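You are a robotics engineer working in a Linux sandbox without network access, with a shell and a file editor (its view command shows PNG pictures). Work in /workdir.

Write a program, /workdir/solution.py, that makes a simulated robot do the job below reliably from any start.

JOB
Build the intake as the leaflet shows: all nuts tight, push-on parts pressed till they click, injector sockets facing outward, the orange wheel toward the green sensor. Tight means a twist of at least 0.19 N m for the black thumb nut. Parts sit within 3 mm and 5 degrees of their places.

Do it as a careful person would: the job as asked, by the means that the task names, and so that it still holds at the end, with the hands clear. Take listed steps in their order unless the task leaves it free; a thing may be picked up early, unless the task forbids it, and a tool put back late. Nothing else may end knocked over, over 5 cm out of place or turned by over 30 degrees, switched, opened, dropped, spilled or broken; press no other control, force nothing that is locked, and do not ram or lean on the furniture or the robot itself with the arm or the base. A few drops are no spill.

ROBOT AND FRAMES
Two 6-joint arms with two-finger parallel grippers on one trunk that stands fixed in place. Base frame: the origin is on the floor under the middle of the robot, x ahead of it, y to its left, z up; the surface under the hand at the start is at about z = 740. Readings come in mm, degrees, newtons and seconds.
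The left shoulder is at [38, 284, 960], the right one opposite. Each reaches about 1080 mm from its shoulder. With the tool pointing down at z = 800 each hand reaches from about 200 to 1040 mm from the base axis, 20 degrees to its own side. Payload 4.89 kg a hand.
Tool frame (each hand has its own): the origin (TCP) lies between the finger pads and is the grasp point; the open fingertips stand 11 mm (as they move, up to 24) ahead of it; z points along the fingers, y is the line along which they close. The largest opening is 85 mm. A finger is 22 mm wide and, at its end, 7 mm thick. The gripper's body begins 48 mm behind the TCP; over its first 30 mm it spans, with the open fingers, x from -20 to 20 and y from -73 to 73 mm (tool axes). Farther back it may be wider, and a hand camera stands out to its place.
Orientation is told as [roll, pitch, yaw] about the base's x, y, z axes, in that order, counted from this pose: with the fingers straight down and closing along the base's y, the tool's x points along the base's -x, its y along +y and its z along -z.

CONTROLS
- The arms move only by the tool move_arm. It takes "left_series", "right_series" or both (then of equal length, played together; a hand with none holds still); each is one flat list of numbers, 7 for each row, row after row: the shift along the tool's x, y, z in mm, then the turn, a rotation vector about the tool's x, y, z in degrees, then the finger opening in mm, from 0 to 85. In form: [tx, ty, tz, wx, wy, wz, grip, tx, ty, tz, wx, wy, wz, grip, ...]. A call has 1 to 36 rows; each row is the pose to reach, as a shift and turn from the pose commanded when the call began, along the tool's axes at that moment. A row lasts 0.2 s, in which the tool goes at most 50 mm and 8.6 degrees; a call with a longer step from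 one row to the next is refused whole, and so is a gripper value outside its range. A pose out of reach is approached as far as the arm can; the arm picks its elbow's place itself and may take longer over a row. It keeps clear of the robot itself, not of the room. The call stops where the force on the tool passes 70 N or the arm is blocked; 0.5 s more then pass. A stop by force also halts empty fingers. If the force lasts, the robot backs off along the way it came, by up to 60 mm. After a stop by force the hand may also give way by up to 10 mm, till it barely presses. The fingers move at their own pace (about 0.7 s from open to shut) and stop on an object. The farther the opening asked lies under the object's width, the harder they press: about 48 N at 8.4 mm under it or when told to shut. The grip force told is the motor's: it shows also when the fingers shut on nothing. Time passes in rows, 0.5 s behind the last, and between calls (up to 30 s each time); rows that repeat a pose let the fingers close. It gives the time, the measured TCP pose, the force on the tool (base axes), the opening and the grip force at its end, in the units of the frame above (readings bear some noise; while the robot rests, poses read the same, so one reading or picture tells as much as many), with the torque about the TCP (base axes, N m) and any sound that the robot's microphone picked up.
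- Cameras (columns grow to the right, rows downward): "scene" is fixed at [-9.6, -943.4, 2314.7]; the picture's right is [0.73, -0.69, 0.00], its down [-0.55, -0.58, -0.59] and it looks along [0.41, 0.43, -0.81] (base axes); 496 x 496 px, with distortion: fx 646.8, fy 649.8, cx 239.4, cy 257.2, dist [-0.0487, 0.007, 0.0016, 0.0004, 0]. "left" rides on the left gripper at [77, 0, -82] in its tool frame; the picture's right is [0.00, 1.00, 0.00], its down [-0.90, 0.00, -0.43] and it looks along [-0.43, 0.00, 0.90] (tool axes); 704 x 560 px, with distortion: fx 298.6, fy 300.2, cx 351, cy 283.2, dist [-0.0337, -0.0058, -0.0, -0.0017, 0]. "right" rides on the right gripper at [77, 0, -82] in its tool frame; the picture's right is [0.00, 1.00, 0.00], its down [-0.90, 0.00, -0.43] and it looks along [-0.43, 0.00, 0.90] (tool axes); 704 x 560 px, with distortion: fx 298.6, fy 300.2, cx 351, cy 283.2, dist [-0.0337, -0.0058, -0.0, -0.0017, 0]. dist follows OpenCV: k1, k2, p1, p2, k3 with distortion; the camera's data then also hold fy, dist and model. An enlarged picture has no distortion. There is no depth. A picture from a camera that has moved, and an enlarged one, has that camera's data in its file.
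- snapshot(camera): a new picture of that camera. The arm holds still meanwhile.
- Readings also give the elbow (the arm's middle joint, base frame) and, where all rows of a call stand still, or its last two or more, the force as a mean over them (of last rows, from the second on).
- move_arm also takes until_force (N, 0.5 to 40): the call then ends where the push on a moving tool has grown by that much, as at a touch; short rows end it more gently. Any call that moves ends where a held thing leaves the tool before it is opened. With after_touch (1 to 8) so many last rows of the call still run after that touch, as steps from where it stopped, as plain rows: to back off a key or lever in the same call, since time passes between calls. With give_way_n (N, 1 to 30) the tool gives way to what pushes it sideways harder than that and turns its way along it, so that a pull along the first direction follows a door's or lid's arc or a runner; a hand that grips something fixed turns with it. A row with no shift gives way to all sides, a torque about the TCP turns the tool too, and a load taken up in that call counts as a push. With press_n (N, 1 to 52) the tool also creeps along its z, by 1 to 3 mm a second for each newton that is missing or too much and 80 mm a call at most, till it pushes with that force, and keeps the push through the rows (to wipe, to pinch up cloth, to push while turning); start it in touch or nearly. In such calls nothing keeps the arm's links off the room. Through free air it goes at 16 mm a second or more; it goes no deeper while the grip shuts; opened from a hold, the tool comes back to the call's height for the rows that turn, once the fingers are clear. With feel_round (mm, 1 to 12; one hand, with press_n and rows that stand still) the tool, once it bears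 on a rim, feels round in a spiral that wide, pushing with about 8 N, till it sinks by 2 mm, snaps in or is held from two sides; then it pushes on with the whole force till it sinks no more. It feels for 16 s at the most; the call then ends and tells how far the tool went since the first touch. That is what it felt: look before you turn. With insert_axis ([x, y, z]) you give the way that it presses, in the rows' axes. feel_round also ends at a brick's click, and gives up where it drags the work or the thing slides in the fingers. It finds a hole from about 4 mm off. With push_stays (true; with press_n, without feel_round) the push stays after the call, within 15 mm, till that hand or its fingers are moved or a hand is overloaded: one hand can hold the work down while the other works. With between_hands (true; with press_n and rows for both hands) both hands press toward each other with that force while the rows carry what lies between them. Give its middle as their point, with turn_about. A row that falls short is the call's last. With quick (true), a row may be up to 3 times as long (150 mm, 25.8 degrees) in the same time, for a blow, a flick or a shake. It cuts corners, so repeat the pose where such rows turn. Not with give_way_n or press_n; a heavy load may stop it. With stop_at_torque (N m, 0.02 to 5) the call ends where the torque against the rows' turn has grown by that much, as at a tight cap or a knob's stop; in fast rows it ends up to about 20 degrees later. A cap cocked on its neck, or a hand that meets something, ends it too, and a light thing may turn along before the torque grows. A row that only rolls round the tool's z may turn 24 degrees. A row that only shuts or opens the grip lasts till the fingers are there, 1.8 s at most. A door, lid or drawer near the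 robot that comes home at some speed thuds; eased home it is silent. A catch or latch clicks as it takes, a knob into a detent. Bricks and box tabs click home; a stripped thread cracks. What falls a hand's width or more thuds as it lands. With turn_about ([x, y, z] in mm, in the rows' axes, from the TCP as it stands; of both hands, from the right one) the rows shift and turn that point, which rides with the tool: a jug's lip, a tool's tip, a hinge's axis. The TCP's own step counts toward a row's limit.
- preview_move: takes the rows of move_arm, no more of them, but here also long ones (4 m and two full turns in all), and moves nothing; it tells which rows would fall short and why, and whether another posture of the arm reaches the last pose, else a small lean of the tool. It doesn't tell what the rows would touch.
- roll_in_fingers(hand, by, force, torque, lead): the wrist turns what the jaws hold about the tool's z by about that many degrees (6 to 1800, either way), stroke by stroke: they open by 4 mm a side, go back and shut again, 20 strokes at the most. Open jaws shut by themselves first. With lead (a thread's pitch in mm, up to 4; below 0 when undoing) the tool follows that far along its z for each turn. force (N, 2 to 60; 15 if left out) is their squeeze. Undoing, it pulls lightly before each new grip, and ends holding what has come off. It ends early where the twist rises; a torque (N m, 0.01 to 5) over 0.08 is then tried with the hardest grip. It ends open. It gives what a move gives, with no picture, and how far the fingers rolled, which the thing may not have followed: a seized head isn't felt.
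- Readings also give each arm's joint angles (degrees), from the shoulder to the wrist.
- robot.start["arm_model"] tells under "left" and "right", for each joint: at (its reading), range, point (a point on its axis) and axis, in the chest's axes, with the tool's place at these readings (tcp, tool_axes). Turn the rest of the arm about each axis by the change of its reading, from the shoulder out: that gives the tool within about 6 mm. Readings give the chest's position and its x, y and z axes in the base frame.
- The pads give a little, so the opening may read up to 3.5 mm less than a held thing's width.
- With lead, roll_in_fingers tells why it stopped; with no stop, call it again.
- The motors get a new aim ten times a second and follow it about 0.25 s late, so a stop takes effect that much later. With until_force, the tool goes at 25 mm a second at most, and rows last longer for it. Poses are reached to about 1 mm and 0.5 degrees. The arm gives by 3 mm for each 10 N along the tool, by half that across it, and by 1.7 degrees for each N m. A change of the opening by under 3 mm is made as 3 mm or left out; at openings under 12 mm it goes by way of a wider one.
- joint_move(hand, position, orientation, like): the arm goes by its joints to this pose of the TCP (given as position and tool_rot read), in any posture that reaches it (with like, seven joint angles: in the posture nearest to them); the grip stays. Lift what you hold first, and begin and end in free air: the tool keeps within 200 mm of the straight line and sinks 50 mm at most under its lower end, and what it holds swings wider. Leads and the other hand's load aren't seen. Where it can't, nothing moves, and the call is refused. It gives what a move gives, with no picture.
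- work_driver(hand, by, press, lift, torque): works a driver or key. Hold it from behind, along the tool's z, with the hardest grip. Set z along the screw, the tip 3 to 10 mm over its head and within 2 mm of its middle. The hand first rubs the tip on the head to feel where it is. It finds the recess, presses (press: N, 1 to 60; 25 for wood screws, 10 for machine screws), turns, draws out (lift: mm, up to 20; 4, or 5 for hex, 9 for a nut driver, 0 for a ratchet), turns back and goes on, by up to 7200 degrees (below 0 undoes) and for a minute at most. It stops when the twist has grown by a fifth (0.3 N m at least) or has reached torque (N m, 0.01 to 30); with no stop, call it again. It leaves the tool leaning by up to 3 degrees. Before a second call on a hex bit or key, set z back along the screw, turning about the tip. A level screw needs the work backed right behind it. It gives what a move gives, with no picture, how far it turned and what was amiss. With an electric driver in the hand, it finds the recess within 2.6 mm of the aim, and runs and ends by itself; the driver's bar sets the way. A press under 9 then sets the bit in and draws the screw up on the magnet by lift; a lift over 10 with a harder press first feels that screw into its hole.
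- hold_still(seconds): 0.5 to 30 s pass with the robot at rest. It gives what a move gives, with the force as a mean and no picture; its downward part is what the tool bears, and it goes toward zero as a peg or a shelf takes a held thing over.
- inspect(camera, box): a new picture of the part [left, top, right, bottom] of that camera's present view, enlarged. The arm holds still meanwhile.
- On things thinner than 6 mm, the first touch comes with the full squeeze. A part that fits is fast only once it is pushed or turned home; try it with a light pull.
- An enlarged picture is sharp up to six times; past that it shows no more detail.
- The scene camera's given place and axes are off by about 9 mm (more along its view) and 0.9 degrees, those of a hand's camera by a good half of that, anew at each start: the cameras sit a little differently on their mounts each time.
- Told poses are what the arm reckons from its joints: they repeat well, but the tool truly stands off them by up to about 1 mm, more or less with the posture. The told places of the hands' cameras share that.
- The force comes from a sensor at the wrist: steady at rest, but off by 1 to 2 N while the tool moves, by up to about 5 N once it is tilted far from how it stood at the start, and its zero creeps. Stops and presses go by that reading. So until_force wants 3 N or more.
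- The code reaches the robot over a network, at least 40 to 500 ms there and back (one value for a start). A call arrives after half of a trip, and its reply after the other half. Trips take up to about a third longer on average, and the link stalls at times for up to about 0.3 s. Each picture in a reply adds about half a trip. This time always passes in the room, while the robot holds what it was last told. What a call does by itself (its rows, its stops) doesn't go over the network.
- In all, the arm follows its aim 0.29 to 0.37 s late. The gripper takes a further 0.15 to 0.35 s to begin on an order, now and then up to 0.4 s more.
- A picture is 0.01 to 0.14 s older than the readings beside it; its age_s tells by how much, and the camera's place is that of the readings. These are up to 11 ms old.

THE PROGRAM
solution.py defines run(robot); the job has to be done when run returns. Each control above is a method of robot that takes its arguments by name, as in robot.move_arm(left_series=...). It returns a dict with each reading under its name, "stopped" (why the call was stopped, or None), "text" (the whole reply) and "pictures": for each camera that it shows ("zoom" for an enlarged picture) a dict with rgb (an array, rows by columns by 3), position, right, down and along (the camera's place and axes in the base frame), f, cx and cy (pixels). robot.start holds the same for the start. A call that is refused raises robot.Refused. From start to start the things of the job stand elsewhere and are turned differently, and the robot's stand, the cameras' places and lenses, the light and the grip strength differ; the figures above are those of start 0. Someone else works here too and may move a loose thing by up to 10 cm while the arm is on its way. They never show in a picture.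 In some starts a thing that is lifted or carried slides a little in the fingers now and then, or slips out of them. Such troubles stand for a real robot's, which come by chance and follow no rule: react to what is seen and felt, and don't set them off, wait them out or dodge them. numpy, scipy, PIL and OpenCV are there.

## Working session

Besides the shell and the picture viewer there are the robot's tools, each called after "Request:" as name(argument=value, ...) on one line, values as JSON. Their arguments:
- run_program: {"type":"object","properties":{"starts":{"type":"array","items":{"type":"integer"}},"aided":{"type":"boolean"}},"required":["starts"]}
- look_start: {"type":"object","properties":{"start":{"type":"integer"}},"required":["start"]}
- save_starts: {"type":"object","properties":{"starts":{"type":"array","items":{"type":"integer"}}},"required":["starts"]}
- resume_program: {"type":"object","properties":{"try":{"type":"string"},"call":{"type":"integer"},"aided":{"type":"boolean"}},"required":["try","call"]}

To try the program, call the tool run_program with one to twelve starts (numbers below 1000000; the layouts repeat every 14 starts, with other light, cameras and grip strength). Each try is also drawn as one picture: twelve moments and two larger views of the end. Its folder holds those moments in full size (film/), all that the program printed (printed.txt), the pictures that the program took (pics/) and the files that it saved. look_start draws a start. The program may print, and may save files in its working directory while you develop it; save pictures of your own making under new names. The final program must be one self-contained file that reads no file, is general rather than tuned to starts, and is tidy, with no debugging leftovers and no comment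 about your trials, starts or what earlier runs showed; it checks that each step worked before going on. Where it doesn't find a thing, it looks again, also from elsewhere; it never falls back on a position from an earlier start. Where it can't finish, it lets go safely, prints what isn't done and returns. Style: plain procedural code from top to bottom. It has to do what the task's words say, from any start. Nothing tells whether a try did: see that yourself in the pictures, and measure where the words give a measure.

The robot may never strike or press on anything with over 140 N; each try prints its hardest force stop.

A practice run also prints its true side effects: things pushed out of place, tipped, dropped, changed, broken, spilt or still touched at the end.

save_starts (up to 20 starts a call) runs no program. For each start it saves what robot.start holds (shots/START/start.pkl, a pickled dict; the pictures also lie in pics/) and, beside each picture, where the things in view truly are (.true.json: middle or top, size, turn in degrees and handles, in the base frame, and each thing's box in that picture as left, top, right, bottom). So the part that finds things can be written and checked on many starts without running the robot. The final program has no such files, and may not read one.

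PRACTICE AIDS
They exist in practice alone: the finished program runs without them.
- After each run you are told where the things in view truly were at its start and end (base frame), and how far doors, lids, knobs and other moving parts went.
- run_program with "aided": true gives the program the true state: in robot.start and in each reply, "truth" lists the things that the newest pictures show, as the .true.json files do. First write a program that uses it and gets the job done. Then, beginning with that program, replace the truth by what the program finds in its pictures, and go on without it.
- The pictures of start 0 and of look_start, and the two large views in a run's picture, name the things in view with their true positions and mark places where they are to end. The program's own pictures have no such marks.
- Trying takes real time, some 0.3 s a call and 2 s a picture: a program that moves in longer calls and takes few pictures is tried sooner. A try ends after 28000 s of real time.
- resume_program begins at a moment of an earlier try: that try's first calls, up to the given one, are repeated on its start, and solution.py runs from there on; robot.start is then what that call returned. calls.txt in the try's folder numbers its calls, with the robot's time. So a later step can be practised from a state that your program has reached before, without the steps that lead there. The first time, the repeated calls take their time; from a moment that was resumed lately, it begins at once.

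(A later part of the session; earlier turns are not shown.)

```bash
cd /workdir && cat /tmp/bash_jobs.1000/20fb64e6d05a/stdout | tail -50; cat /tmp/bash_jobs.1000/20fb64e6d05a/stderr | tail; wc -l src/*.py; ls; ls dev
```

```text
start15 missing [] injector 0.83/0.29 injector 0.83/0.37 throttle 0.96/0.47 injector 1.01/0.52 injector 1.06/0.51 | leaflet [178. -22.] 1 71s
start16 missing ['grey sensor'] injector 0.84/0.31 injector 0.88/0.42 throttle 0.89/0.42 silver trumpet 0.93/0.53 injector 0.93/0.40 | leaflet [159.   5.] -1 60s
start21 missing [] injector 0.74/0.30 green sensor 0.80/0.32 throttle 0.82/0.38 injector 0.85/0.51 injector 0.85/0.39 | leaflet [172. -11.] -1 64s
start22 missing [] injector 0.79/0.35 injector 0.87/0.39 leaflet 0.88/0.63 injector 0.95/0.45 injector 0.97/0.42 | leaflet [194. 111.] -7 70s
start24 missing [] injector 0.78/0.30 injector 0.95/0.41 injector 0.96/0.45 silver trumpet 1.00/0.56 filter 1.01/0.56 | leaflet [167.   4.] 2 72s
start25 missing ['silver trumpet'] injector 0.66/0.18 throttle 0.92/0.47 injector 1.00/0.45 injector 1.00/0.44 green sensor 1.01/0.53 | leaflet [168. -53.] 3 75s
start26 missing [] injector 0.59/0.23 injector 0.76/0.26 injector 0.79/0.34 injector 0.82/0.37 green sensor 1.01/0.43 | leaflet [141.  22.] 0 66s
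start27 missing [] grey sensor 0.81/0.39 injector 0.85/0.37 injector 0.89/0.43 injector 0.89/0.45 injector 0.91/0.39 | leaflet [176.  -0.] 0 48s
start28 missing [] injector 0.83/0.26 injector 0.89/0.41 injector 0.95/0.39 injector 0.99/0.41 green sensor 1.02/0.48 | leaflet [149. -45.] 4 73s
start37 missing [] injector 0.78/0.34 injector 0.83/0.46 injector 0.86/0.34 filter 0.91/0.42 injector 0.96/0.43 | leaflet [155.  15.] -2 48s
start23 missing ['throttle'] injector 0.71/0.43 injector 0.77/0.29 filter 0.81/0.42 silver trumpet 0.83/0.48 blue trumpet 0.87/0.45 | leaflet [153.  -3.] -2 134s
start32 missing [] injector 0.75/0.24 injector 0.82/0.31 injector 0.84/0.31 injector 0.86/0.33 throttle 0.87/0.43 | leaflet [169.   8.] 1 71s
start17 missing [] injector 0.81/0.27 injector 0.83/0.40 injector 0.84/0.34 green sensor 0.86/0.32 throttle 0.87/0.45 | leaflet [142.  -7.] -9 68s
start18 missing [] injector 0.77/0.29 injector 0.77/0.28 injector 0.82/0.35 green sensor 0.94/0.38 injector 0.98/0.42 | leaflet [169.   8.] 1 67s
start19 missing [] injector 0.86/0.35 throttle 0.86/0.44 injector 0.87/0.44 injector 0.90/0.38 green sensor 0.92/0.39 | leaflet [173. -14.] -2 65s
start20 missing [] injector 0.85/0.34 throttle 0.86/0.36 injector 0.89/0.42 injector 0.90/0.35 injector 0.91/0.40 | leaflet [163.  -5.] -2 52s
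   17 src/00_header.py
  177 src/10_geometry.py
  147 src/20_shapes.py
  157 src/30_arm.py
  266 src/40_vision.py
   84 src/45_finding.py
  304 src/50_planning.py
  215 src/55_looking.py
  252 src/60_handling.py
  100 src/70_job.py
 1719 total
build.sh
data
dev
mont.py
pics
runs
shots
solution.py
src
start0
v
Ts.pkl
ba.py
ba2.py
base0.py
cal3.py
cover.py
data.py
dims.py
e1.py
e2.py
e3.py
ed.py
hooks.py
lib.py
meas.py
mosaic.py
old_geometry.py
old_shapes.py
p0.py
p1.py
p2.py
p3.py
refcal.py
rep.py
show.py
showp.py
step.sh
sv.py
t_cal.py
t_find.py
t_plan.py
t_survey.py
tune.py
x1.py
```

```bash
cd /workdir && cat src/00_header.py src/10_geometry.py src/20_shapes.py
```

```text
"""Build the intake as its leaflet shows.

The hand cameras find each part by its colours and measure it by its edges. A planner chooses the
hand and the hold, if need be by way of the other hand or the table. Each part is lined up with its
seat by sight, pressed or screwed home by force, and looked at again once it is let go.
Lengths are in mm and angles in degrees; a pose is a 4 x 4 matrix.
"""
import contextlib
import functools
import itertools

import cv2
import numpy as np
from scipy.spatial.transform import Rotation

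TABLE = 740.0

# ---------------------------------------------------------------- geometry

X, Y, Z = np.eye(3)
inv = np.linalg.inv
norm = np.linalg.norm


def unit(v):
    v = np.asarray(v, float)
    return v / np.maximum(norm(v, axis=-1, keepdims=True), 1e-9)


def rot(degrees):
    """The rotation matrices of one or more rotation vectors."""
    return Rotation.from_rotvec(np.radians(degrees)).as_matrix()


def rotvec(R):
    return np.degrees(Rotation.from_matrix(R[..., :3, :3]).as_rotvec())


def pose(p=(0, 0, 0), R=np.eye(3)):
    T = np.zeros(np.broadcast_shapes(np.shape(p)[:-1], np.shape(R)[:-2]) + (4, 4))
    T[..., :3, :3], T[..., :3, 3], T[..., 3, 3] = R, p, 1
    return T


def turn(degrees):
    return pose(R=rot(degrees))


def spins(step):
    return turn(np.arange(0, 360, step)[:, None] * Z)


def shifted(T, by):
    return pose(T[..., :3, 3] + by, T[..., :3, :3])


def pairs(A, B):
    """The product of each pose of A with each pose of B."""
    return (A.reshape(-1, 1, 4, 4) @ B.reshape(1, -1, 4, 4)).reshape(-1, 4, 4)


def apply(T, points):
    if T.ndim == 2:
        return np.asarray(points, float) @ T[:3, :3].T + T[:3, 3]
    return points @ T[:, :3, :3].swapaxes(1, 2) + T[:, None, :3, 3]


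def angle(a, b):
    return np.degrees(np.arccos(np.clip((unit(a) * unit(b)).sum(-1), -1, 1)))


def heading(v):
    return np.degrees(np.arctan2(v[1], v[0]))


def aligning(a, b):
    """The smallest rotation that takes direction a to direction b."""
    return rot(unit(np.cross(a, b)) * angle(a, b))


def outline(half_x, half_y, corner=0):
    """Corners of a rounded rectangle, a circle if all three measures are equal."""
    if corner == 0:
        return np.array([[1, 1], [-1, 1], [-1, -1], [1, -1]]) * [half_x, half_y]
    if half_x == half_y == corner:
        a = np.radians(np.arange(0, 360, 10))
        return corner * np.c_[np.cos(a), np.sin(a)]
    a = np.radians(np.arange(4)[:, None] * 90 + np.linspace(0, 90, 7)).ravel()
    centres = np.repeat(outline(half_x - corner, half_y - corner), 7, axis=0)
    return centres + corner * np.c_[np.cos(a), np.sin(a)]


def solid(colour, low, high, z0, z1, at=np.eye(4)):
    """A convex piece between two outlines at the heights z0 and z1 of the frame `at`."""
    a, b = apply(at, np.c_[low, np.full(len(low), z0)]), apply(at, np.c_[high, np.full(len(high), z1)])
    normals = np.vstack([unit(np.cross(np.roll(a, -1, 0) - a, b - a)), -at[:3, 2], at[:3, 2]])
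    offsets = (normals * np.vstack([a, a[0], b[0]])).sum(1)
    centre = (a + b).mean(0) / 2
    return dict(colour=colour, rings=(a, b), normals=normals, offsets=offsets, centre=centre,
                radius=norm(np.vstack([a, b]) - centre, axis=1).max())


def block(colour, xs, ys, zs, corner=0, taper=0):
    half = np.array([xs[1] - xs[0], ys[1] - ys[0]]) / 2
    at = pose([np.mean(xs), np.mean(ys), 0])
    return [solid(colour, outline(*half, corner), outline(*(half - taper), corner), *zs, at)]


def bar(colour, start, end, half_x, half_y):
    section, way = outline(half_x, half_y), np.subtract(end, start)
    return [solid(colour, section, section, -half_y, norm(way) + half_y, pose(start, aligning(Z, way)))]


def lathe(colour, profile, at=(0, 0, 0), axis=Z):
    """The pieces of a turned shape, from its (height, radius) profile."""
    frame = pose(at, aligning(Z, axis))
    return [solid(colour, outline(r0, r0, r0), outline(r1, r1, r1), z0, z1, frame)
            for (z0, r0), (z1, r1) in zip(profile, profile[1:]) if z1 > z0]


def ring(colour, radius, at, facing=1):
    """A hole or a painted disc on a face that looks up (1) or down (-1)."""
    return [dict(colour=colour, hole=np.c_[outline(radius, radius, radius), np.zeros(36)] + at,
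                 at=np.array(at, float), size=radius, normal=Z * facing)]


def edge_samples(pieces, step):
    """Points on all edges: place, direction and the normals of the two faces that meet there."""
    rows = []
    for piece in pieces:
        if 'hole' in piece:
            a = piece['hole'][::1 if piece['size'] > 3 * step else 2]
            n = np.tile(piece['normal'], (len(a), 1))
            rows.append(np.stack([a, unit(np.roll(a, -1, 0) - np.roll(a, 1, 0)), n, n], 1))
            continue
        (a, b), n = piece['rings'], piece['normals']
        sides = n[:-2]
        for start, end, n1, n2 in ((a, np.roll(a, -1, 0), sides, sides * 0 + n[-2]),
                                   (b, np.roll(b, -1, 0), sides, sides * 0 + n[-1]),
                                   (a, b, sides, np.roll(sides, 1, 0))):
            steps = norm(end - start, axis=1) / step
            marks = np.cumsum(steps) if end is not b else np.cumsum(np.ceil(steps))
            s = np.arange(0.5, marks[-1])
            i = np.searchsorted(marks, s)
            t = (marks[i] - s) / np.diff(marks, prepend=0)[i]
            rows.append(np.stack([end[i] + (start - end)[i] * t[:, None], unit(end - start)[i], n1[i], n2[i]], 1))
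    return np.concatenate(rows)


def depth_in(pieces, points):
    """How far each point lies inside the pieces; below zero outside."""
    return np.max([(p['offsets'] - points @ p['normals'].T).min(1) for p in pieces], axis=0)


def surface_samples(pieces, step):
    """Points spread over the outer surface, with their normals and colours."""
    solids = [p for p in pieces if 'rings' in p]
    random = np.random.default_rng(0)
    points, normals, colours = [], [], []
    for piece in solids:
        a, b = piece['rings']
        a2, b2, count = np.roll(a, -1, 0), np.roll(b, -1, 0), len(a)
        triangles = np.concatenate([np.stack(t, 1) for t in (
            (a, a2, b), (a2, b2, b), (a, a2, a * 0 + a.mean(0)), (b, b2, b * 0 + b.mean(0)))])
        faces = np.r_[np.arange(count), np.arange(count), [count] * count, [count + 1] * count]
        area = np.cumsum(norm(np.cross(*(triangles[:, 1:] - triangles[:, :1]).swapaxes(0, 1)), axis=1)) / 2
        i = np.searchsorted(area, np.arange(0.5 * step ** 2, area[-1], step ** 2))
        points.append((random.dirichlet([1, 1, 1], len(i))[:, :, None] * triangles[i]).sum(1))
        normals.append(piece['normals'][faces[i]])
        colours += [piece['colour']] * len(i)
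    points, normals, colours = np.vstack(points), np.vstack(normals), np.array(colours, dtype=object)
    for piece in pieces:
        if 'hole' in piece:
            offset = points - piece['at']
            colours[(abs(offset[:, 2]) < 0.1) & (norm(offset, axis=1) < piece['size'])] = piece['colour']
    outer = depth_in(solids, points + 0.2 * normals) < 0
    return points[outer], normals[outer], colours[outer]


def hidden(solids, points, eye):
    """Which of the points the solids hide from the eye."""
    result = np.zeros(len(points), bool)
    rays = eye - points
    directions = unit(rays)
    for piece in solids:
        offset = piece['centre'] - points
        along = np.maximum((offset * directions).sum(1), 0)
        i = np.flatnonzero(~result & ((offset ** 2).sum(1) - along ** 2 < piece['radius'] ** 2))
        if len(i):
            room = piece['offsets'] - 0.15 - points[i] @ piece['normals'].T
            rate = rays[i] @ piece['normals'].T + 1e-9
            t = room / rate
            result[i] = np.where(rate < 0, t, 0).max(1).clip(0) < np.where(rate > 0, t, 1).min(1).clip(None, 1)
    return result
# ---------------------------------------------------------------- the kit
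# Each part's frame lies in the middle of its underside, turned as it is when fitted.
# The base's x points from the injector bosses to the tray, its y to the left.

ROW = (96, 32, -32, -96)
BOSS_X = -78
RAIL_STUDS = [(-106, 64), (-106, -64)]
COVER_STUDS = [(-16, 168), (-16, -168)]


def base_pieces():
    pieces = block('steel', (-121, 51.5), (-185, 185), (0, 10))
    pieces += block('slate', (-44, 44), (-138, 138), (42.5, 46.5), 17)
    for y in ROW:
        pieces += lathe('slate', [(10, 13), (26, 13)], (BOSS_X, y, 0)) + ring('dark', 6.2, (BOSS_X, y, 26))
        pieces += lathe('dark', [(10, 23.7), (16, 23.7), (16, 21.5), (42.5, 21.5)], (0, y, 0))
        pieces += ring('dark', 18.2, (0, y, 46.5))
    for s in (1, -1):
        pieces += block('slate', sorted((s * 40, s * 44)), (-121, 121), (46.5, 62))
        pieces += block('slate', (-27, 27), sorted((s * 134, s * 138)), (46.5, 62))
    for studs, top in ((RAIL_STUDS, 80.4), (COVER_STUDS, 62.2)):
        tip = top + (12.2 if studs is RAIL_STUDS else 10.3)
        for x, y in studs:
            pieces += lathe('steel', [(10, 7), (top, 7), (top, 3), (tip - 2, 3), (tip, 1.8)], (x, y, 0))
    return pieces


def cover_pieces():
    pieces = block('dark', (-44, 44), (-134.5, 134.5), (0, 42), 19, 11)
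    pieces += lathe('steel', [(42, 24), (48, 24), (48, 20), (56.5, 20), (58, 18.6)]) + ring('dark', 14.8, (0, 0, 58))
    pieces += block('steel', (-11, 11), (68, 96), (42, 45)) + lathe('steel', [(45, 3.4), (51, 3.4), (52, 2.4)], (0, 82, 0))
    pieces += lathe('brass', [(42, 10), (45, 10), (45, 4.9), (52, 4.9), (53, 3.9)], (0, -82, 0))
    for x, y in COVER_STUDS:
        pieces += block('steel', (x - 11, x + 11), sorted((y * 0.77, y * 178 / 168)), (0, 4)) + ring('dark', 3.4, (x, y, 4))
    return pieces


def rail_pieces():
    pieces = block('red', (-9.5, 9.5), (-110, 110), (9.7, 27))
    pieces += lathe('blue', [(-133, 4), (-129.5, 5.8), (-118, 5.8), (-118, 7.6), (116, 7.6)], (0, 0, 18), Y)
    for y in ROW:
        pieces += lathe('red', [(0, 9), (9.7, 9)], (0, y, 0))
    for _, y in RAIL_STUDS:
        pieces += block('red', (-38, -9), (y - 10, y + 10), (20.5, 27), 2) + ring('dark', 3.5, (-28, y, 27))
    return pieces


def trumpet_pieces(colour, top):
    return (lathe(colour, [(0, 17.7), (8, 17.7), (8, 21), (11, 21), (11, 18), (top - 12, 18), (top - 4, 20.3),
                           (top - 2, 25), (top, 25)]) + ring(colour, 22, (0, 0, top)))


PIECES = {
    'base': base_pieces(),
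    'cover': cover_pieces(),
    'rail': rail_pieces(),
    'leaflet': [solid('white', outline(94, 213) + (94, 0), outline(2, 213) + (154, 0), 0, 263)],
    'holder': block('white', (-92, 92), (-20, 20), (0, 14))
    + [ring('slate', 6.8, (x, 0, 14))[0] for x in (-69, -23, 23, 69)],
    'injector': lathe('chrome', [(0, 4.7), (1.3, 6), (10, 6), (10, 8.5), (21, 8.5)])
    + lathe('yellow', [(21, 8.5), (38, 8.5), (40, 7)]) + lathe('chrome', [(40, 5), (50.6, 5), (52, 3.7)])
    + block('dark', (-18.8, -6), (-6.3, 6.3), (26, 37)),
    'nut': lathe('dark', [(0, 7.2), (4.2, 7.2), (4.2, 11.6), (14.3, 11.6), (15, 11)]) + ring('dark', 4.1, (0, 0, 15))
    + ring('dark', 4.1, (0, 0, 0), -1),
    'blue trumpet': trumpet_pieces('blue', 54),
    'silver trumpet': trumpet_pieces('steel', 36),
    'green sensor': lathe('brass', [(0, 9.5), (9, 9.5)]) + lathe('green', [(9, 8.5), (24, 8.5), (26, 7)])
    + ring('dark', 4.5, (0, 0, 26)) + ring('dark', 5.2, (0, 0, 0), -1),
    'grey sensor': block('slate', (-10, 10), (-14, 14), (0, 10), 1.7) + block('slate', (-10, 10), (-14, 14), (10, 16), 1.7)
    + block('slate', (-10, 10), (-14, 14), (16, 16.8), 1.7, 1.2) + block('dark', (-4.4, 4.4), (-6, 6), (16.8, 25), 1)
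    + ring('dark', 3.8, (0, 0, 0), -1),
    'restrictor': lathe('white', [(0, 24.5), (13.4, 24.5), (17.4, 19.1), (39.4, 13.7), (44.2, 14.6), (49.2, 23.3), (52.3, 23.3),
                                  (52.3, 20), (60.5, 20), (62, 18.6)]) + ring('steel', 21.5, (0, 0, 0), -1)
    + ring('steel', 15.8, (0, 0, 62)),
    'throttle': lathe('steel', [(0, 24.3), (26.3, 24.3), (26.3, 19.8), (34.7, 19.8), (36.2, 18.4)])
    + ring('brass', 15.2, (0, 0, 36.2)) + lathe('orange', [(-34.2, 12), (-28.6, 12)], (0, 0, 16.8), Y),
    'filter': lathe('dark', [(0, 24.9), (11, 24.9), (11, 28.6), (15, 28.6)]) + lathe('maroon', [(15, 27.6), (51, 22.6)])
    + lathe('steel', [(51, 23.2), (54, 23.2)]),
}

# How a thing can rest on the table, as (tilt of its axis, spin about it); the likeliest come first.
UPRIGHT, UPSIDE_DOWN = (0, 0), (180, 0)
RESTS = {
    'injector': [(tilt, spin) for tilt in (90, 78, 102) for spin in (97, -97)] + [(63, 180), UPRIGHT],
    'nut': [UPRIGHT, UPSIDE_DOWN, (90, 0)],
    'rail': [UPRIGHT, UPSIDE_DOWN, (90, 0), (35, 180)],
    'blue trumpet': [UPRIGHT, UPSIDE_DOWN, (85, 0)],
    'silver trumpet': [UPRIGHT, UPSIDE_DOWN, (81, 0)],
    'green sensor': [(93, 0), UPRIGHT, UPSIDE_DOWN],
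    'grey sensor': [(90, 0), (90, 90), UPRIGHT],
    'restrictor': [(91, 0), UPRIGHT, UPSIDE_DOWN],
    'throttle': [UPRIGHT, UPSIDE_DOWN, (90, 25), (90, 155), (90, -45), (90, -135)],
    'filter': [UPRIGHT, UPSIDE_DOWN, (98, 0)],
}
ROUND = ('nut', 'blue trumpet', 'silver trumpet', 'green sensor', 'restrictor', 'filter')


def fingertip(opening):
    """How far the fingertips stand ahead of the TCP."""
    return np.sqrt(57.15 ** 2 - (opening / 2 - 6.4) ** 2) - 33.3


def pad_pieces(opening):
    pieces, h, tip = [], opening / 2, fingertip(opening)
    for s in (1, -1):
        for inner, outer in ((0, 1.4), (1.4, 6.6)):
            pieces += block('steel', (-11, 11), sorted((s * (h + inner), s * (h + outer))), (tip - 37.5, tip - 3.7))
        pieces += [solid('steel', outline(11, 3.3), outline(7, 3.3), tip - 3.7, tip, pose(s * (h + 3.3) * Y))]
    return pieces


@functools.lru_cache(None)
def gripper_pieces(opening):
    pieces, h, tip = pad_pieces(opening), opening / 2, fingertip(opening)
    for s in (1, -1):
        knuckle, heel = (0, s * (h + 7.5), tip - 42.5), (0, s * (h + 25), tip - 48.5)
        pieces += block('dark', (-8, 8), sorted((s * (h + 6.6), s * (h + 13.2))), (tip - 42, tip - 10))
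        pieces += bar('dark', knuckle, heel, 14, 6.5) + bar('dark', (0, s * 13, -77), knuckle, 17.5, 6.3)
        pieces += bar('dark', (0, s * 58, -75), heel, 14, 8)
    return pieces + block('dark', (-20, 20), (-38, 38), (-80, -48))


WRIST_PIECES = (lathe('dark', [(-190, 41), (-80, 38), (-70, 30)]) + block('dark', (-57, -35), (-20, 20), (-125, -83))
                + block('dark', (35, 75), (-7, 7), (-124, -93)) + block('dark', (64, 102), (-15, 15), (-113, -75)))


@functools.lru_cache(None)
def model(kind):
    """What the cameras and the planner need to know about one kind of thing."""
    pieces = PIECES[kind]
    solids = [p for p in pieces if 'rings' in p]
    corners = np.vstack([r for p in solids for r in p['rings']])
    centre = (corners.min(0) + corners.max(0)) / 2
    radius = norm(corners - centre, axis=1).max()
    points, normals, colours = surface_samples(pieces, radius / 30)
    random = np.random.default_rng(0)
    shares = {c: np.mean(colours == c) for c in sorted(set(colours))}
    chance = np.array([shares[c] for c in colours]) ** -0.5
    spots = random.choice(len(points), 120, replace=False, p=chance / chance.sum())
    outward = unit(random.normal(size=(70, 3)))
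    rests = np.array([turn(tilt * Y) @ turn(spin * Z) for tilt, spin in RESTS.get(kind, [UPRIGHT])])
    rests = rests @ pose(-centre)
    return dict(solids=solids, corners=corners, centre=centre, radius=radius, skin=points,
                edges=edge_samples(pieces, min(3.01, 0.5 + radius / 50)),
                spots=points[spots], normals=normals[spots], colours=[list(SHADES).index(c) for c in colours[spots]],
                halo=corners[(corners @ outward.T).argmax(0)] + (3 + radius / 25) * outward, outward=outward,
                rests=shifted(rests, -apply(rests, corners)[..., 2].min(1)[:, None] * Z))
```

```bash
cd /workdir && cat src/30_arm.py
```

```text
# ---------------------------------------------------------------- the arms

world = {}
DOWN = np.diag([-1.0, 1, -1])
JOINT_LOW, JOINT_HIGH = np.array([[-160, -90, 8, -58, 15, -170], [160, 105, 156, 265, 165, 170]])
BALL_RADII = np.array([65, 65, 60, 50, 50, 55, 55, 55, 55, 35, 70, 45])


class Trouble(Exception):
    """A step did not work."""


def dot(a, b):
    return (a * b).sum(-1)


def swung(ahead, pitch):
    return ahead * np.sin(pitch)[..., None] + Z * np.cos(pitch)[..., None]


def joints_for(hand, T):
    """The joint angles for tool poses; the elbow reads zero where a pose is out of reach."""
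    side, x, z = hand['side'], T[..., :3, 0], T[..., :3, 2]
    wrist = T[..., :3, 3] - 242 * z - hand['shoulder']
    pan = np.arctan2(wrist[..., 1], wrist[..., 0]) + side * np.arcsin(134 / norm(wrist[..., :2], axis=-1).clip(134))
    ahead = np.stack([np.cos(pan), np.sin(pan), 0 * pan], -1)
    across = np.cross(Z, ahead)
    link = unit(np.cross(z, across))
    out, up = dot(wrist - 100 * link, ahead), (wrist - 100 * link)[..., 2]
    elbow = np.arccos(np.clip((out ** 2 + up ** 2 - 425 ** 2 - 392 ** 2) / (2 * 425 * 392), -1, 1))
    lift = np.arctan2(out, up) - np.arctan2(392 * np.sin(elbow), 425 + 392 * np.cos(elbow))
    return np.degrees(np.stack([-side * pan, lift, elbow, lift + elbow + np.arctan2(link[..., 2], dot(link, ahead)),
                                np.arccos(np.clip(-side * dot(z, across), -1, 1)),
                                np.arctan2(side * dot(x, np.cross(z, link)), -dot(x, link))], -1))


def arm_at(hand, joints):
    """The tool poses for joint angles, and the centres of the balls that stand for the arm."""
    side, (pan, lift, elbow, bend, swing, roll) = hand['side'], np.radians(joints).T
    ahead = np.stack([np.cos(pan), -side * np.sin(pan), 0 * pan], -1)
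    inward = -side * np.cross(Z, ahead)
    knee = hand['shoulder'] + 425 * swung(ahead, lift)
    forearm, link = 392 * swung(ahead, lift + elbow), swung(ahead, lift + elbow - bend + np.pi / 2)
    wrist = knee + forearm + 134 * inward + 100 * link
    z = side * np.cross(link, inward) * np.sin(swing)[..., None] + inward * np.cos(swing)[..., None]
    x = side * np.cross(z, link) * np.sin(roll)[..., None] - link * np.cos(roll)[..., None]
    balls = [(hand['shoulder'] + knee) / 2 + 138 * inward, knee + 138 * inward, knee, knee + 0.4 * forearm,
             knee + 0.7 * forearm, knee + forearm, wrist - 100 * link, wrist, wrist + 100 * z,
             wrist + 148 * z + 83 * x, wrist + 180 * z, wrist + 235 * z]
    return pose(wrist + 242 * z, np.stack([x, np.cross(z, x), z], -1)), np.stack(balls, -2)


def in_range(joints, slack=0):
    return ((joints > JOINT_LOW - slack) & (joints < JOINT_HIGH + slack)).all(-1)


def arm_balls(hand, T):
    return arm_at(hand, joints_for(hand, T))[1]


def arm_gap(a, b, count=len(BALL_RADII)):
    """The least distance between two arms, by their first `count` balls."""
    gaps = norm(a[..., :, None, :] - b[..., None, :, :], axis=-1) - BALL_RADII[:, None] - BALL_RADII
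    gaps[..., count:, count:] = np.inf
    return gaps.min((-1, -2))


def other(hand):
    return next(h for h in world['hands'] if h is not hand)


def take_readings(reply):
    world['clicks'] += 'snap' in (reply.get('heard') or '')
    for hand in world['hands']:
        name = hand['name']
        axes = Rotation.from_euler('xyz', reply[name + '_tool_rot'], degrees=True).as_matrix() @ DOWN
        hand.update(tool=pose(reply[name + '_position'], axes), opening=reply[name + '_gripper_width'],
                    squeeze=reply[name + '_grip_force'], force=np.array(reply.get(name + '_mean force') or reply[name + '_contact_force']))
    return reply


def has_lost(hand):
    return hand['held'] is not None and (hand['opening'] < hand['width'] - 8 or hand['squeeze'] < 5)


def between(A, B, shares):
    shares = np.asarray(shares)[..., None]
    return pose(A[:3, 3] + shares * (B - A)[:3, 3], A[:3, :3] @ rot(shares * rotvec(inv(A) @ B)))


def line(A, B, step=30):
    """Rows along the straight way from one pose to another."""
    count = int(max(norm((B - A)[:3, 3]) / step, norm(rotvec(inv(A) @ B)) / 7)) + 1
    return between(A, B, np.arange(1, count + 1) / count)


def joint_way(hand, A, B, step):
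    """Rows along which all joints turn evenly from one pose to another."""
    poses = arm_at(hand, np.linspace(joints_for(hand, A), joints_for(hand, B), 400))[0]
    steps = inv(poses[:-1]) @ poses[1:]
    rows = np.cumsum(np.maximum(norm(steps[:, :3, 3], axis=1) / step, norm(rotvec(steps), axis=1) / 7))
    return np.concatenate([poses[np.searchsorted(rows, np.arange(1, rows[-1]))], [B]])


def send(hand, poses, **options):
    """Play poses as rows. Gives the reason if the robot stopped on the way."""
    for start in range(0, len(poses), 24):
        batch = np.array(poses[start:start + 24])
        steps = inv(hand['aim']) @ batch
        rows = np.c_[steps[:, :3, 3], rotvec(steps), np.full(len(steps), hand['grip'])]
        reply = take_readings(world['robot'].move_arm(**{hand['name'] + '_series': rows.ravel().tolist()}, **options))
        hand['aim'] = hand['tool'] if reply['stopped'] else batch[-1]
        if has_lost(hand):
            raise Trouble(f'the {hand["held"]["kind"]} slipped out')
        if reply['stopped']:
            return reply['stopped']
    return None


def glide(hand, poses):
    """Move through free air, and bring the reckoned aim in line with the readings."""
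    length = norm((poses[-1] - hand['aim'])[:3, 3]) + 3 * norm(rotvec(inv(hand['aim']) @ poses[-1]))
    stopped = send(hand, [*poses, poses[-1]])
    miss = norm((hand['tool'] - poses[-1])[:3, 3])
    hand['aim'] = between(hand['aim'], hand['tool'], min(1, 0.35 + length / 200 + (miss > 3)))
    if stopped or miss > 15:
        raise Trouble(f'the {hand["name"]} arm did not get through: {stopped}')


def move_straight(hand, T, step=20):
    try:
        glide(hand, line(hand['aim'], T, step))
    except Trouble as trouble:
        if 'left the tool' not in str(trouble):
            raise
        glide(hand, line(hand['aim'], T, step))


def feel_to(hand, T, force):
    """Move slowly towards a pose. Tells whether the hand touched something on the way."""
    return send(hand, line(hand['aim'], T, 4), until_force=force) is not None


def feel_down(hand, T, force):
    """Move slowly towards a pose till a touch holds the hand up. Gives the way that is left."""
    left = np.inf
    while feel_to(hand, T, force):
        before, left = left, norm((hand['tool'] - T)[:3, 3])
        if left < 2 or left > before - 1.5:
            return left
    return 0


def set_grip(hand, opening):
    if abs(opening - hand['grip']) > 0.5:
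        hand['grip'] = float(np.clip(opening, 0, 85))
        send(hand, [hand['aim']] * 5)
```

```bash
cd /workdir && cat src/40_vision.py src/45_finding.py
```

```text
# ---------------------------------------------------------------- vision

CAMERA = pose([76.7, 0, -82], rot(-25.55 * Y) @ rot(90 * Z))

# Each shade as log(red / green), log(blue / green) and log(brightness), all against the table's wood.
SHADES = {
    'wood': (0, 0, 0), 'shadow': (0.02, -0.03, -0.45), 'dark': (-0.07, 0.19, -1.15), 'slate': (-0.1, 0.22, -0.5),
    'steel': (-0.09, 0.19, -0.1), 'white': (-0.07, 0.16, 0.3), 'red': (0.95, 0.1, -0.3), 'maroon': (0.9, 0.2, -1),
    'blue': (-0.45, 0.72, -0.3), 'green': (-0.65, -0.3, -0.45), 'yellow': (0.13, -0.8, 0), 'orange': (0.5, -0.7, -0.25),
    'brass': (0.02, -0.36, -0.4), 'felt': (-0.36, -0.03, -0.2), 'chrome': (-0.1, 0.22, -0.5),
}
SHADE_POINTS = np.array(list(SHADES.values()), np.float32) * np.float32([1, 1, 0.3])
UNSEEN = len(SHADES)
AGREEMENT = 2 * np.exp(-((SHADE_POINTS[:, None] - SHADE_POINTS) ** 2).sum(2) / 0.1) - 1
AGREEMENT[:, :2] = -1, -0.7
AGREEMENT[-1, :2] = -0.6, 0.4
AGREEMENT = np.c_[AGREEMENT, np.zeros(UNSEEN)]
BARE = np.r_[1, 1, np.full(UNSEEN - 2, -1), 0]


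def make_view(picture, hand):
    """A picture without distortion, with the poses of its camera and of the tool."""
    rgb, f, centre = picture['rgb'], picture['f'], np.array([picture['cx'], picture['cy']])
    if picture.get('dist') is not None:
        given, wanted = (np.array([[f, 0, centre[0]], [0, fy, centre[1]], [0, 0, 1]]) for fy in (picture['fy'], f))
        rgb = cv2.undistort(rgb, given, np.array(picture['dist'], float), None, wanted)
    axes = Rotation.from_matrix(np.column_stack([picture[k] for k in ('right', 'down', 'along')])).as_matrix()
    tool = pose(picture['position'], axes) @ inv(CAMERA)
    return dict(rgb=rgb, f=f, centre=centre, camera=tool @ hand['mount'], tool=tool, grippers=[])


def project(view, points):
    local = (points - view['camera'][:3, 3]) @ view['camera'][:3, :3]
    return local[..., :2] * (view['f'] / np.maximum(local[..., 2:], 1)) + view['centre']


def inside(view, pixels, margin=0):
    return ((pixels >= margin) & (pixels < np.subtract(view['rgb'].shape[1::-1], margin))).all(-1)


def lookup(view, image, points):
    """The values of an image with an UNSEEN border at the pixels of the points."""
    pixels = project(view, points) + 0.5
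    rows, columns = (np.clip(pixels[..., 1 - k], 0, image.shape[k] - 1).astype(int) for k in (0, 1))
    return image[rows, columns]


def blot_out(view, image, solids, T, margin):
    """Mark as UNSEEN what the solids cover."""
    for piece in solids:
        points = apply(T, np.vstack(piece['rings']))
        if ((points - view['camera'][:3, 3]) @ view['camera'][:3, 2]).min() > 10:
            hull = cv2.convexHull(project(view, points).round().astype(np.int32))
            cv2.fillConvexPoly(image, hull, UNSEEN)
            cv2.polylines(image, [hull], True, UNSEEN, 2 * margin + 1)


def shades(view):
    """The shade of each pixel; UNSEEN at the border and on the grippers."""
    if 'shades' not in view:
        logs = np.log(cv2.blur(view['rgb'], (3, 3)).astype(np.float32) + 2)
        r, g, b = logs[::4, ::4].reshape(-1, 3).T
        wooden = (abs(r - g - 0.19) < 0.15) & (abs(g - b - 0.38) < 0.17) & (g > 4.2)
        if wooden.mean() > 0.03:
            world['wood'] = np.median(np.c_[r, g, b][wooden], axis=0)
        r, g, b = cv2.split(logs - world['wood'])
        features = np.dstack([r - g, b - g, 0.3 * np.maximum(np.maximum(r, g), b)])
        image = (features @ SHADE_POINTS.T - (SHADE_POINTS ** 2).sum(1) / 2).argmax(2).astype(np.uint8)
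        image[:2] = image[-2:] = image[:, :2] = image[:, -2:] = UNSEEN
        for solids, T in view['grippers']:
            blot_out(view, image, solids, T, 3)
        view['shades'] = image
    return view['shades']


def unexplained(view, known):
    """The shades of a view without the things that are known."""
    image = shades(view).copy()
    for thing in known:
        blot_out(view, image, model(thing['kind'])['solids'], thing['pose'], 1)
    return image


def colour_scores(kind, poses, views, images):
    """For each pose, how well the thing's colours and the bare table around it match: -1 to 1."""
    m = model(kind)
    centres = (poses @ np.r_[m['centre'], 1])[:, :3]
    sums = np.zeros((4, len(poses)))
    for view, image in zip(views, images):
        shown = np.flatnonzero(inside(view, project(view, centres), -40))
        for i in np.array_split(shown, 1 + len(shown) // 1000):
            way = view['camera'][:3, 3] - centres[i]
            near = np.minimum(1.5, 350 / norm(way, axis=1)) ** 2
            way = np.einsum('nij,ni->nj', poses[i, :3, :3], unit(way))
            shade = lookup(view, image, apply(poses[i], m['spots']))
            facing = np.maximum(way @ m['normals'].T, 0)
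            weight = facing * (shade != UNSEEN) * (near / facing.sum(1))[:, None]
            sums[:2, i] += (weight * AGREEMENT[m['colours'], shade]).sum(1), weight.sum(1)
            shade = lookup(view, image, apply(poses[i], m['halo']))
            weight = (abs(way @ m['outward'].T) < 0.3) * (shade != UNSEEN) * near[:, None] / 21
            sums[2:, i] += (weight * BARE[shade]).sum(1), weight.sum(1)
    seen = sums[1] / (sums[1] + 0.2)
    return seen * (0.7 * sums[0] / (sums[1] + 1e-6) + 0.3 * sums[2] / (sums[3] + 0.1))


def same_pose(kind, A, B, mm, degrees):
    centre = np.r_[model(kind)['centre'], 1]
    turned = angle(A[..., :3, 2], B[..., :3, 2])
    if kind not in ROUND:
        spun = angle(A[..., :3, 0], B[..., :3, 0])
        turned = np.maximum(turned, np.minimum(spun, 180 - spun) if kind in ('grey sensor', 'holder') else spun)
    return (norm((A - B) @ centre, axis=-1) < mm) & (turned < degrees)


def places_on_table(step):
    (x0, y0), (x1, y1) = world['table']
    return np.stack(np.meshgrid(np.arange(x0, x1, step), np.arange(y0, y1, step), TABLE), -1).reshape(-1, 3)


def colour_search(kind, views, images, allowed, rests, count, per_place):
    """The best-matching different poses of a thing at rest on the table, with their scores."""
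    m = model(kind)
    step = 2.5 + m['radius'] / 20
    main = list(SHADES).index('yellow') if kind == 'injector' else np.bincount(m['colours']).argmax()
    places = places_on_table(step)
    places = places[allowed(places)]
    probes = places + apply(rests[0], m['centre'])
    votes, voters = np.zeros((2, len(places)))
    for view, image in zip(views, images):
        mask = cv2.morphologyEx((AGREEMENT[main][image] > 0.3).astype(np.uint8), cv2.MORPH_OPEN, np.ones((3, 3)))
        width = int(view['f'] / 350 * (4 + (25 if 'trumpet' in kind else m['radius'] / 5)))
        seen = lookup(view, image, probes) != UNSEEN
        votes += seen * lookup(view, cv2.dilate(mask, np.ones((width, width))), probes)
        voters += seen
    places = places[(votes > 0.5 * voters) | (voters < (kind == 'leaflet'))]
    symmetric = [kind in ROUND and abs(rest[2, 2]) > 0.99 for rest in rests]
    turned = np.concatenate([pairs(spins(360 if s else 12 if step > 5 else 20), r) for r, s in zip(rests, symmetric)])
    poses = pairs(pose(places), turned[turned[:, 0, 0] > 0.85] if kind == 'leaflet' else turned)
    scores = colour_scores(kind, poses, views, images)
    found, random = [], np.random.default_rng(0)
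    while len(poses) and len(found) < count:
        T = poses[scores.argmax()]
        crowded = sum(same_pose(kind, earlier, T, m['radius'], 181) for _, earlier in found) + 1 >= per_place
        kept = ~same_pose(kind, poses, T, *((m['radius'], 181) if crowded else (2.5 * step, 45)))
        poses, scores = poses[kept], scores[kept]
        for scale in (1, 0.6, 0.3):
            jitter = np.r_[[[0, 0, 0]], random.uniform(-scale, scale, (60, 3))]
            centre = apply(T, m['centre'])
            tried = pose(centre + jitter * [step, step, 0], rot(12 * jitter[:, 2:] * Z)) @ pose(-centre) @ T
            tried_scores = colour_scores(kind, tried, views, images)
            T = tried[tried_scores.argmax()]
        found.append((tried_scores.max(), T))
    return found


def visible_edges(m, T, view, known):
    """The edge samples of a model that a view shows."""
    eye, edges = view['camera'][:3, 3], m['edges']
    way = apply(inv(T), eye) - edges[:, 0]
    a, b, bend = ((u * v).sum(1) for u, v in ((way, edges[:, 2]), (way, edges[:, 3]), (edges[:, 2], edges[:, 3])))
    edges = edges[(a * b < 0) | ((a > 0) & (b > 0) & ((bend < 0.8) | (bend > 0.99999)))]
    edges = edges[inside(view, project(view, apply(T, edges[:, 0])), 8)]
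    edges = edges[::1 + len(edges) // 900]
    for solids, at in [(m['solids'], T)] + view['grippers'] + [(model(t['kind'])['solids'], t['pose']) for t in known]:
        edges = edges[~hidden(solids, apply(inv(at) @ T, edges[:, 0]), apply(inv(at), eye))]
    return edges


def tone(view):
    if 'tone' not in view:
        view['tone'] = cv2.GaussianBlur(np.sqrt(view['rgb'].astype(np.float32)), (0, 0), 0.8)
    return view['tone']


def edge_scores(edges, poses, view, tolerance):
    """For each pose, how well the edges lie on edges of the picture that run the same way."""
    u, v = (cv2.Sobel(tone(view), -1, k, 1 - k, scale=1 / 8) for k in (1, 0))
    u, v = (cv2.transform(product, np.ones((1, 3))) for product in (u * u - v * v, 2 * u * v))
    size = cv2.magnitude(u, v) + 1e-6
    size /= np.minimum(np.sqrt(size) / 0.4, 1)
    blur = 0.5 + tolerance * view['f'] / norm(apply(poses[0], edges[0, 0]) - view['camera'][:3, 3])
    field = cv2.GaussianBlur(cv2.merge([u / size, v / size]), (0, 0), blur).view(np.complex64)[..., 0]
    scores = []
    for batch in np.array_split(poses, 1 + len(poses) // 1000):
        points = apply(batch, edges[:, 0])
        way = (project(view, apply(batch, edges[:, 0] + 0.1 * edges[:, 1])) - project(view, points)) @ [1, 1j]
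        scores.append(-(lookup(view, field, points) * way.conj() / way).real.mean(1))
    return np.concatenate(scores)


def edge_offsets(view, points, directions, reach):
    """The direction across each edge, how far along it the picture has an edge, and how clearly."""
    rays = points - view['camera'][:3, 3]
    across = unit(np.cross(directions, rays))
    pixels = project(view, points)
    normal = (project(view, points + 0.1 * across) - pixels) * 10
    scale = norm(normal, axis=1)
    normal /= scale[:, None]
    half = max(3.0, reach * np.median(scale))
    stride = max(0.5, half / 20)
    s = np.arange(-half - 2 * stride, half + 2.1 * stride, stride)
    line = pixels[:, None] + s[:, None] * normal[:, None]
    profile = sum(cv2.remap(tone(view), (line + k * normal[:, None, ::-1] * [1, -1]).astype(np.float32), None,
                            cv2.INTER_LINEAR, borderMode=cv2.BORDER_REPLICATE) for k in (-2, 0, 2)) / 3
    slope = norm(profile[:, 2:] - profile[:, :-2], axis=2) / max(1, stride)
    before, middle, after, s = slope[:, :-2], slope[:, 1:-1], slope[:, 2:], s[2:-2]
    merit = (middle > before) * (middle >= after) * np.minimum(middle, 0.5) * np.exp(-1.5 * (s / half) ** 2)
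    best = np.arange(len(points)), merit.argmax(1)
    peak = (before - after)[best] / np.minimum((before - 2 * middle + after)[best], -1e-6) / 2
    offset = s[best[1]] + stride * np.clip(peak, -1, 1)
    return across, offset / scale, np.clip(middle[best] / 0.4, 0, 1) * (merit[best] > 0.08), scale


def descend(m, T, expected, give, axes, views, edges, reaches):
    """Move a pose onto the edges in the views, held near the expected one; gives it and its quality."""
    frame = np.kron(np.eye(2), axes)
    stiffness = frame @ np.diag(np.asarray(give, float) ** -2) @ frame.T
    count = max(40, sum(len(e) for e in edges))
    for reach in reaches:
        centre = apply(T, m['centre'])
        drift = np.r_[centre - apply(expected, m['centre']), rotvec(T[:3, :3] @ expected[:3, :3].T)]
        normal, right, quality = stiffness.copy(), -stiffness @ drift, 0
        for view, samples in zip(views, edges):
            if len(samples):
                points = apply(T, samples[:, 0])
                across, offset, strength, scale = edge_offsets(view, points, samples[:, 1] @ T[:3, :3].T, reach)
                rows = np.c_[across, np.radians(np.cross(points - centre, across))]
                weight = 700 / count * strength / (1 + (offset / np.maximum(0.4 * reach, 0.6 / scale)) ** 2)
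                normal += rows.T @ (rows * weight[:, None])
                right += rows.T @ (offset * weight)
                quality += (strength * np.exp(-(offset / np.maximum(0.35, 0.9 / scale)) ** 2)).sum() / count
        step = np.linalg.solve(normal, right)
        T = pose(centre + step[:3], rot(step[3:])) @ pose(-centre) @ T
    return T, quality


def fit_edges(m, expected, views, give, known=(), axes=np.eye(3), count=0, tolerance=0.5):
    """The pose that fits the edges best, and the share of edges that it matches.

    `give` tells how far the thing may have shifted and turned, along and about `axes`. Besides the
    expected pose, `count` poses within twice that range are tried; one has to be right to the `tolerance`.
    """
    edges = [visible_edges(m, expected, view, known) for view in views]
    starts = [expected]
    if count:
        moves = np.random.default_rng(0).uniform(-2, 2, (count, 6)) * give @ np.kron(np.eye(2), axes.T)
        centre = apply(expected, m['centre'])
        poses = pose(centre + moves[:, :3], rot(moves[:, 3:])) @ pose(-centre) @ expected
        scores = np.zeros(count)
        for view, samples in zip(views, edges):
            if len(samples) > 10:
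                scores += len(samples) * edge_scores(samples[::1 + len(samples) // 120], poses, view, tolerance)
        starts += list(poses[np.argsort(-scores)[:6]])
    few = [e[::1 + len(e) // 250] for e in edges]
    rough = [descend(m, T, expected, give, axes, views, few, np.geomspace(4 * tolerance, 0.8, 4)) for T in starts]
    T = max(rough, key=lambda fit: fit[1])[0]
    edges = [visible_edges(m, T, view, known) for view in views]
    return descend(m, T, expected, give, axes, views, edges, (1, 0.7, 0.6, 0.5))


def camera_mount(view, opening, give, count):
    """Where the camera truly sits on its hand, from a picture of the finger pads."""
    pads, eye = pad_pieces(opening), view['camera']
    m = dict(solids=pads, edges=edge_samples([p for p in pads if p['radius'] > 15], 0.5), centre=CAMERA[:3, 3])
    T, quality = fit_edges(m, view['tool'], [view], (give, give, 1.8 * give, 0.25, 0.25, 0.25), (), eye[:3, :3], count)
    return inv(T) @ eye, quality
# ---------------------------------------------------------------- finding the things

KIT = {'base': 1, 'leaflet': 1, 'cover': 1, 'holder': 1, 'rail': 1, 'blue trumpet': 2, 'filter': 1, 'injector': 4,
       'green sensor': 1, 'restrictor': 1, 'throttle': 1, 'silver trumpet': 2, 'grey sensor': 1, 'nut': 4}
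LEAST_MERIT = {'base': 0.75, 'leaflet': 0.6, 'injector': 0.55, 'throttle': 0.7}


def find_table(views):
    """The lowest and highest x and y of the table top, as far as the views show it."""
    grid = np.stack(np.meshgrid(np.arange(250, 1400, 5.0), np.arange(-1100, 1100, 5.0), TABLE, indexing='ij'), -1)[:, :, 0]
    seen = np.array([lookup(view, shades(view), grid) for view in views])
    wood = ((seen == 0).sum(0) > 0.3 * (seen != UNSEEN).sum(0)).astype(np.uint8)
    labels = cv2.connectedComponents(cv2.morphologyEx(wood, cv2.MORPH_OPEN, np.ones((5, 5))))[1]
    top = grid[(labels > 0) & (np.bincount(labels.ravel())[labels] > 1500)][:, :2]
    return np.percentile(top, [0.2, 99.8], axis=0)


def on_table(points, margin=0):
    low, high = world['table']
    return ((points[..., :2] > low + margin) & (points[..., :2] < high - margin)).all(-1)


def centre_of(thing):
    return apply(thing['pose'], model(thing['kind'])['centre'])


def overlap(kind, T, known):
    """How deep a thing at this pose would stand in the known things."""
    m = model(kind)
    points, centre = apply(T, m['spots']), apply(T, m['centre'])
    near = [t for t in known if norm(centre_of(t) - centre) < m['radius'] + model(t['kind'])['radius']]
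    return max([depth_in(model(t['kind'])['solids'], apply(inv(t['pose']), points)).max() for t in near], default=-1)


def nearest_views(views, kind, T, count):
    """The views that show the most of a thing."""
    points = apply(T, model(kind)['spots'])
    detail = [np.mean(lookup(view, shades(view), points) != UNSEEN) * view['f'] / norm(view['camera'][:3, 3] - T[:3, 3])
              for view in views]
    return [views[i] for i in np.argsort(detail)[::-1][:count] if detail[i] > 0.05]


def on_the_table(kind, T):
    return shifted(T, (TABLE - apply(T, model(kind)['corners'])[:, 2].min()) * Z)


def fit_resting(kind, T, views, known, shift):
    """Fit a thing that rests on the table and lies within about twice `shift` of a pose."""
    m, tilt = model(kind), 0.05 if abs(T[2, 2]) > 0.999 else 3 if kind == 'injector' else 0.7
    for size in (shift, max(1, shift / 4)):
        give = size, size, 0.1, tilt, tilt, min(8, 100 * size / m['radius'])
        T, quality = fit_edges(m, on_the_table(kind, T), views, give, known, count=600, tolerance=max(0.5, size / 4))
    return on_the_table(kind, T), quality


def ranked(kind, guesses, views, images, known):
    """Fit guessed poses by their edges. Gives (merit, pose) for each, the likeliest first."""
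    found = []
    for T in guesses:
        best = nearest_views(views, kind, T, 3)
        if best:
            T, quality = fit_resting(kind, T, best, known, 2 + model(kind)['radius'] / 35)
            score = colour_scores(kind, T[None], views, images)[0]
            found.append((score + quality - np.clip(overlap(kind, T, known) - 3, 0, 10) / 10, T))
    return sorted(found, key=lambda item: -item[0])


def search(kind, views, known, rests, count):
    """Where things of a kind may lie on the table."""
    images = [unexplained(view, known) for view in views]
    guesses = colour_search(kind, views, images, on_table, rests, count, 3)
    return ranked(kind, [T for score, T in guesses if score > 0.25], views, images, known)


def search_near(thing, views, known, reach):
    """How a thing may lie close to where it was, trying each way in which it can rest."""
    kind, centre = thing['kind'], centre_of(thing)
    images = [unexplained(view, known) for view in views]
    guesses = []
    for rest in model(kind)['rests']:
        count = 1 if kind in ROUND and abs(rest[2, 2]) > 0.99 else 7 if kind == 'nut' else 3
        guesses += colour_search(kind, views, images, lambda p: norm((p - centre)[:, :2], axis=1) < reach, [rest], count, count)
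    least = max([0.25] + [score - 0.22 for score, _ in guesses])
    return ranked(kind, [thing['pose']] + [T for score, T in guesses if score > least], views, images, known)
```

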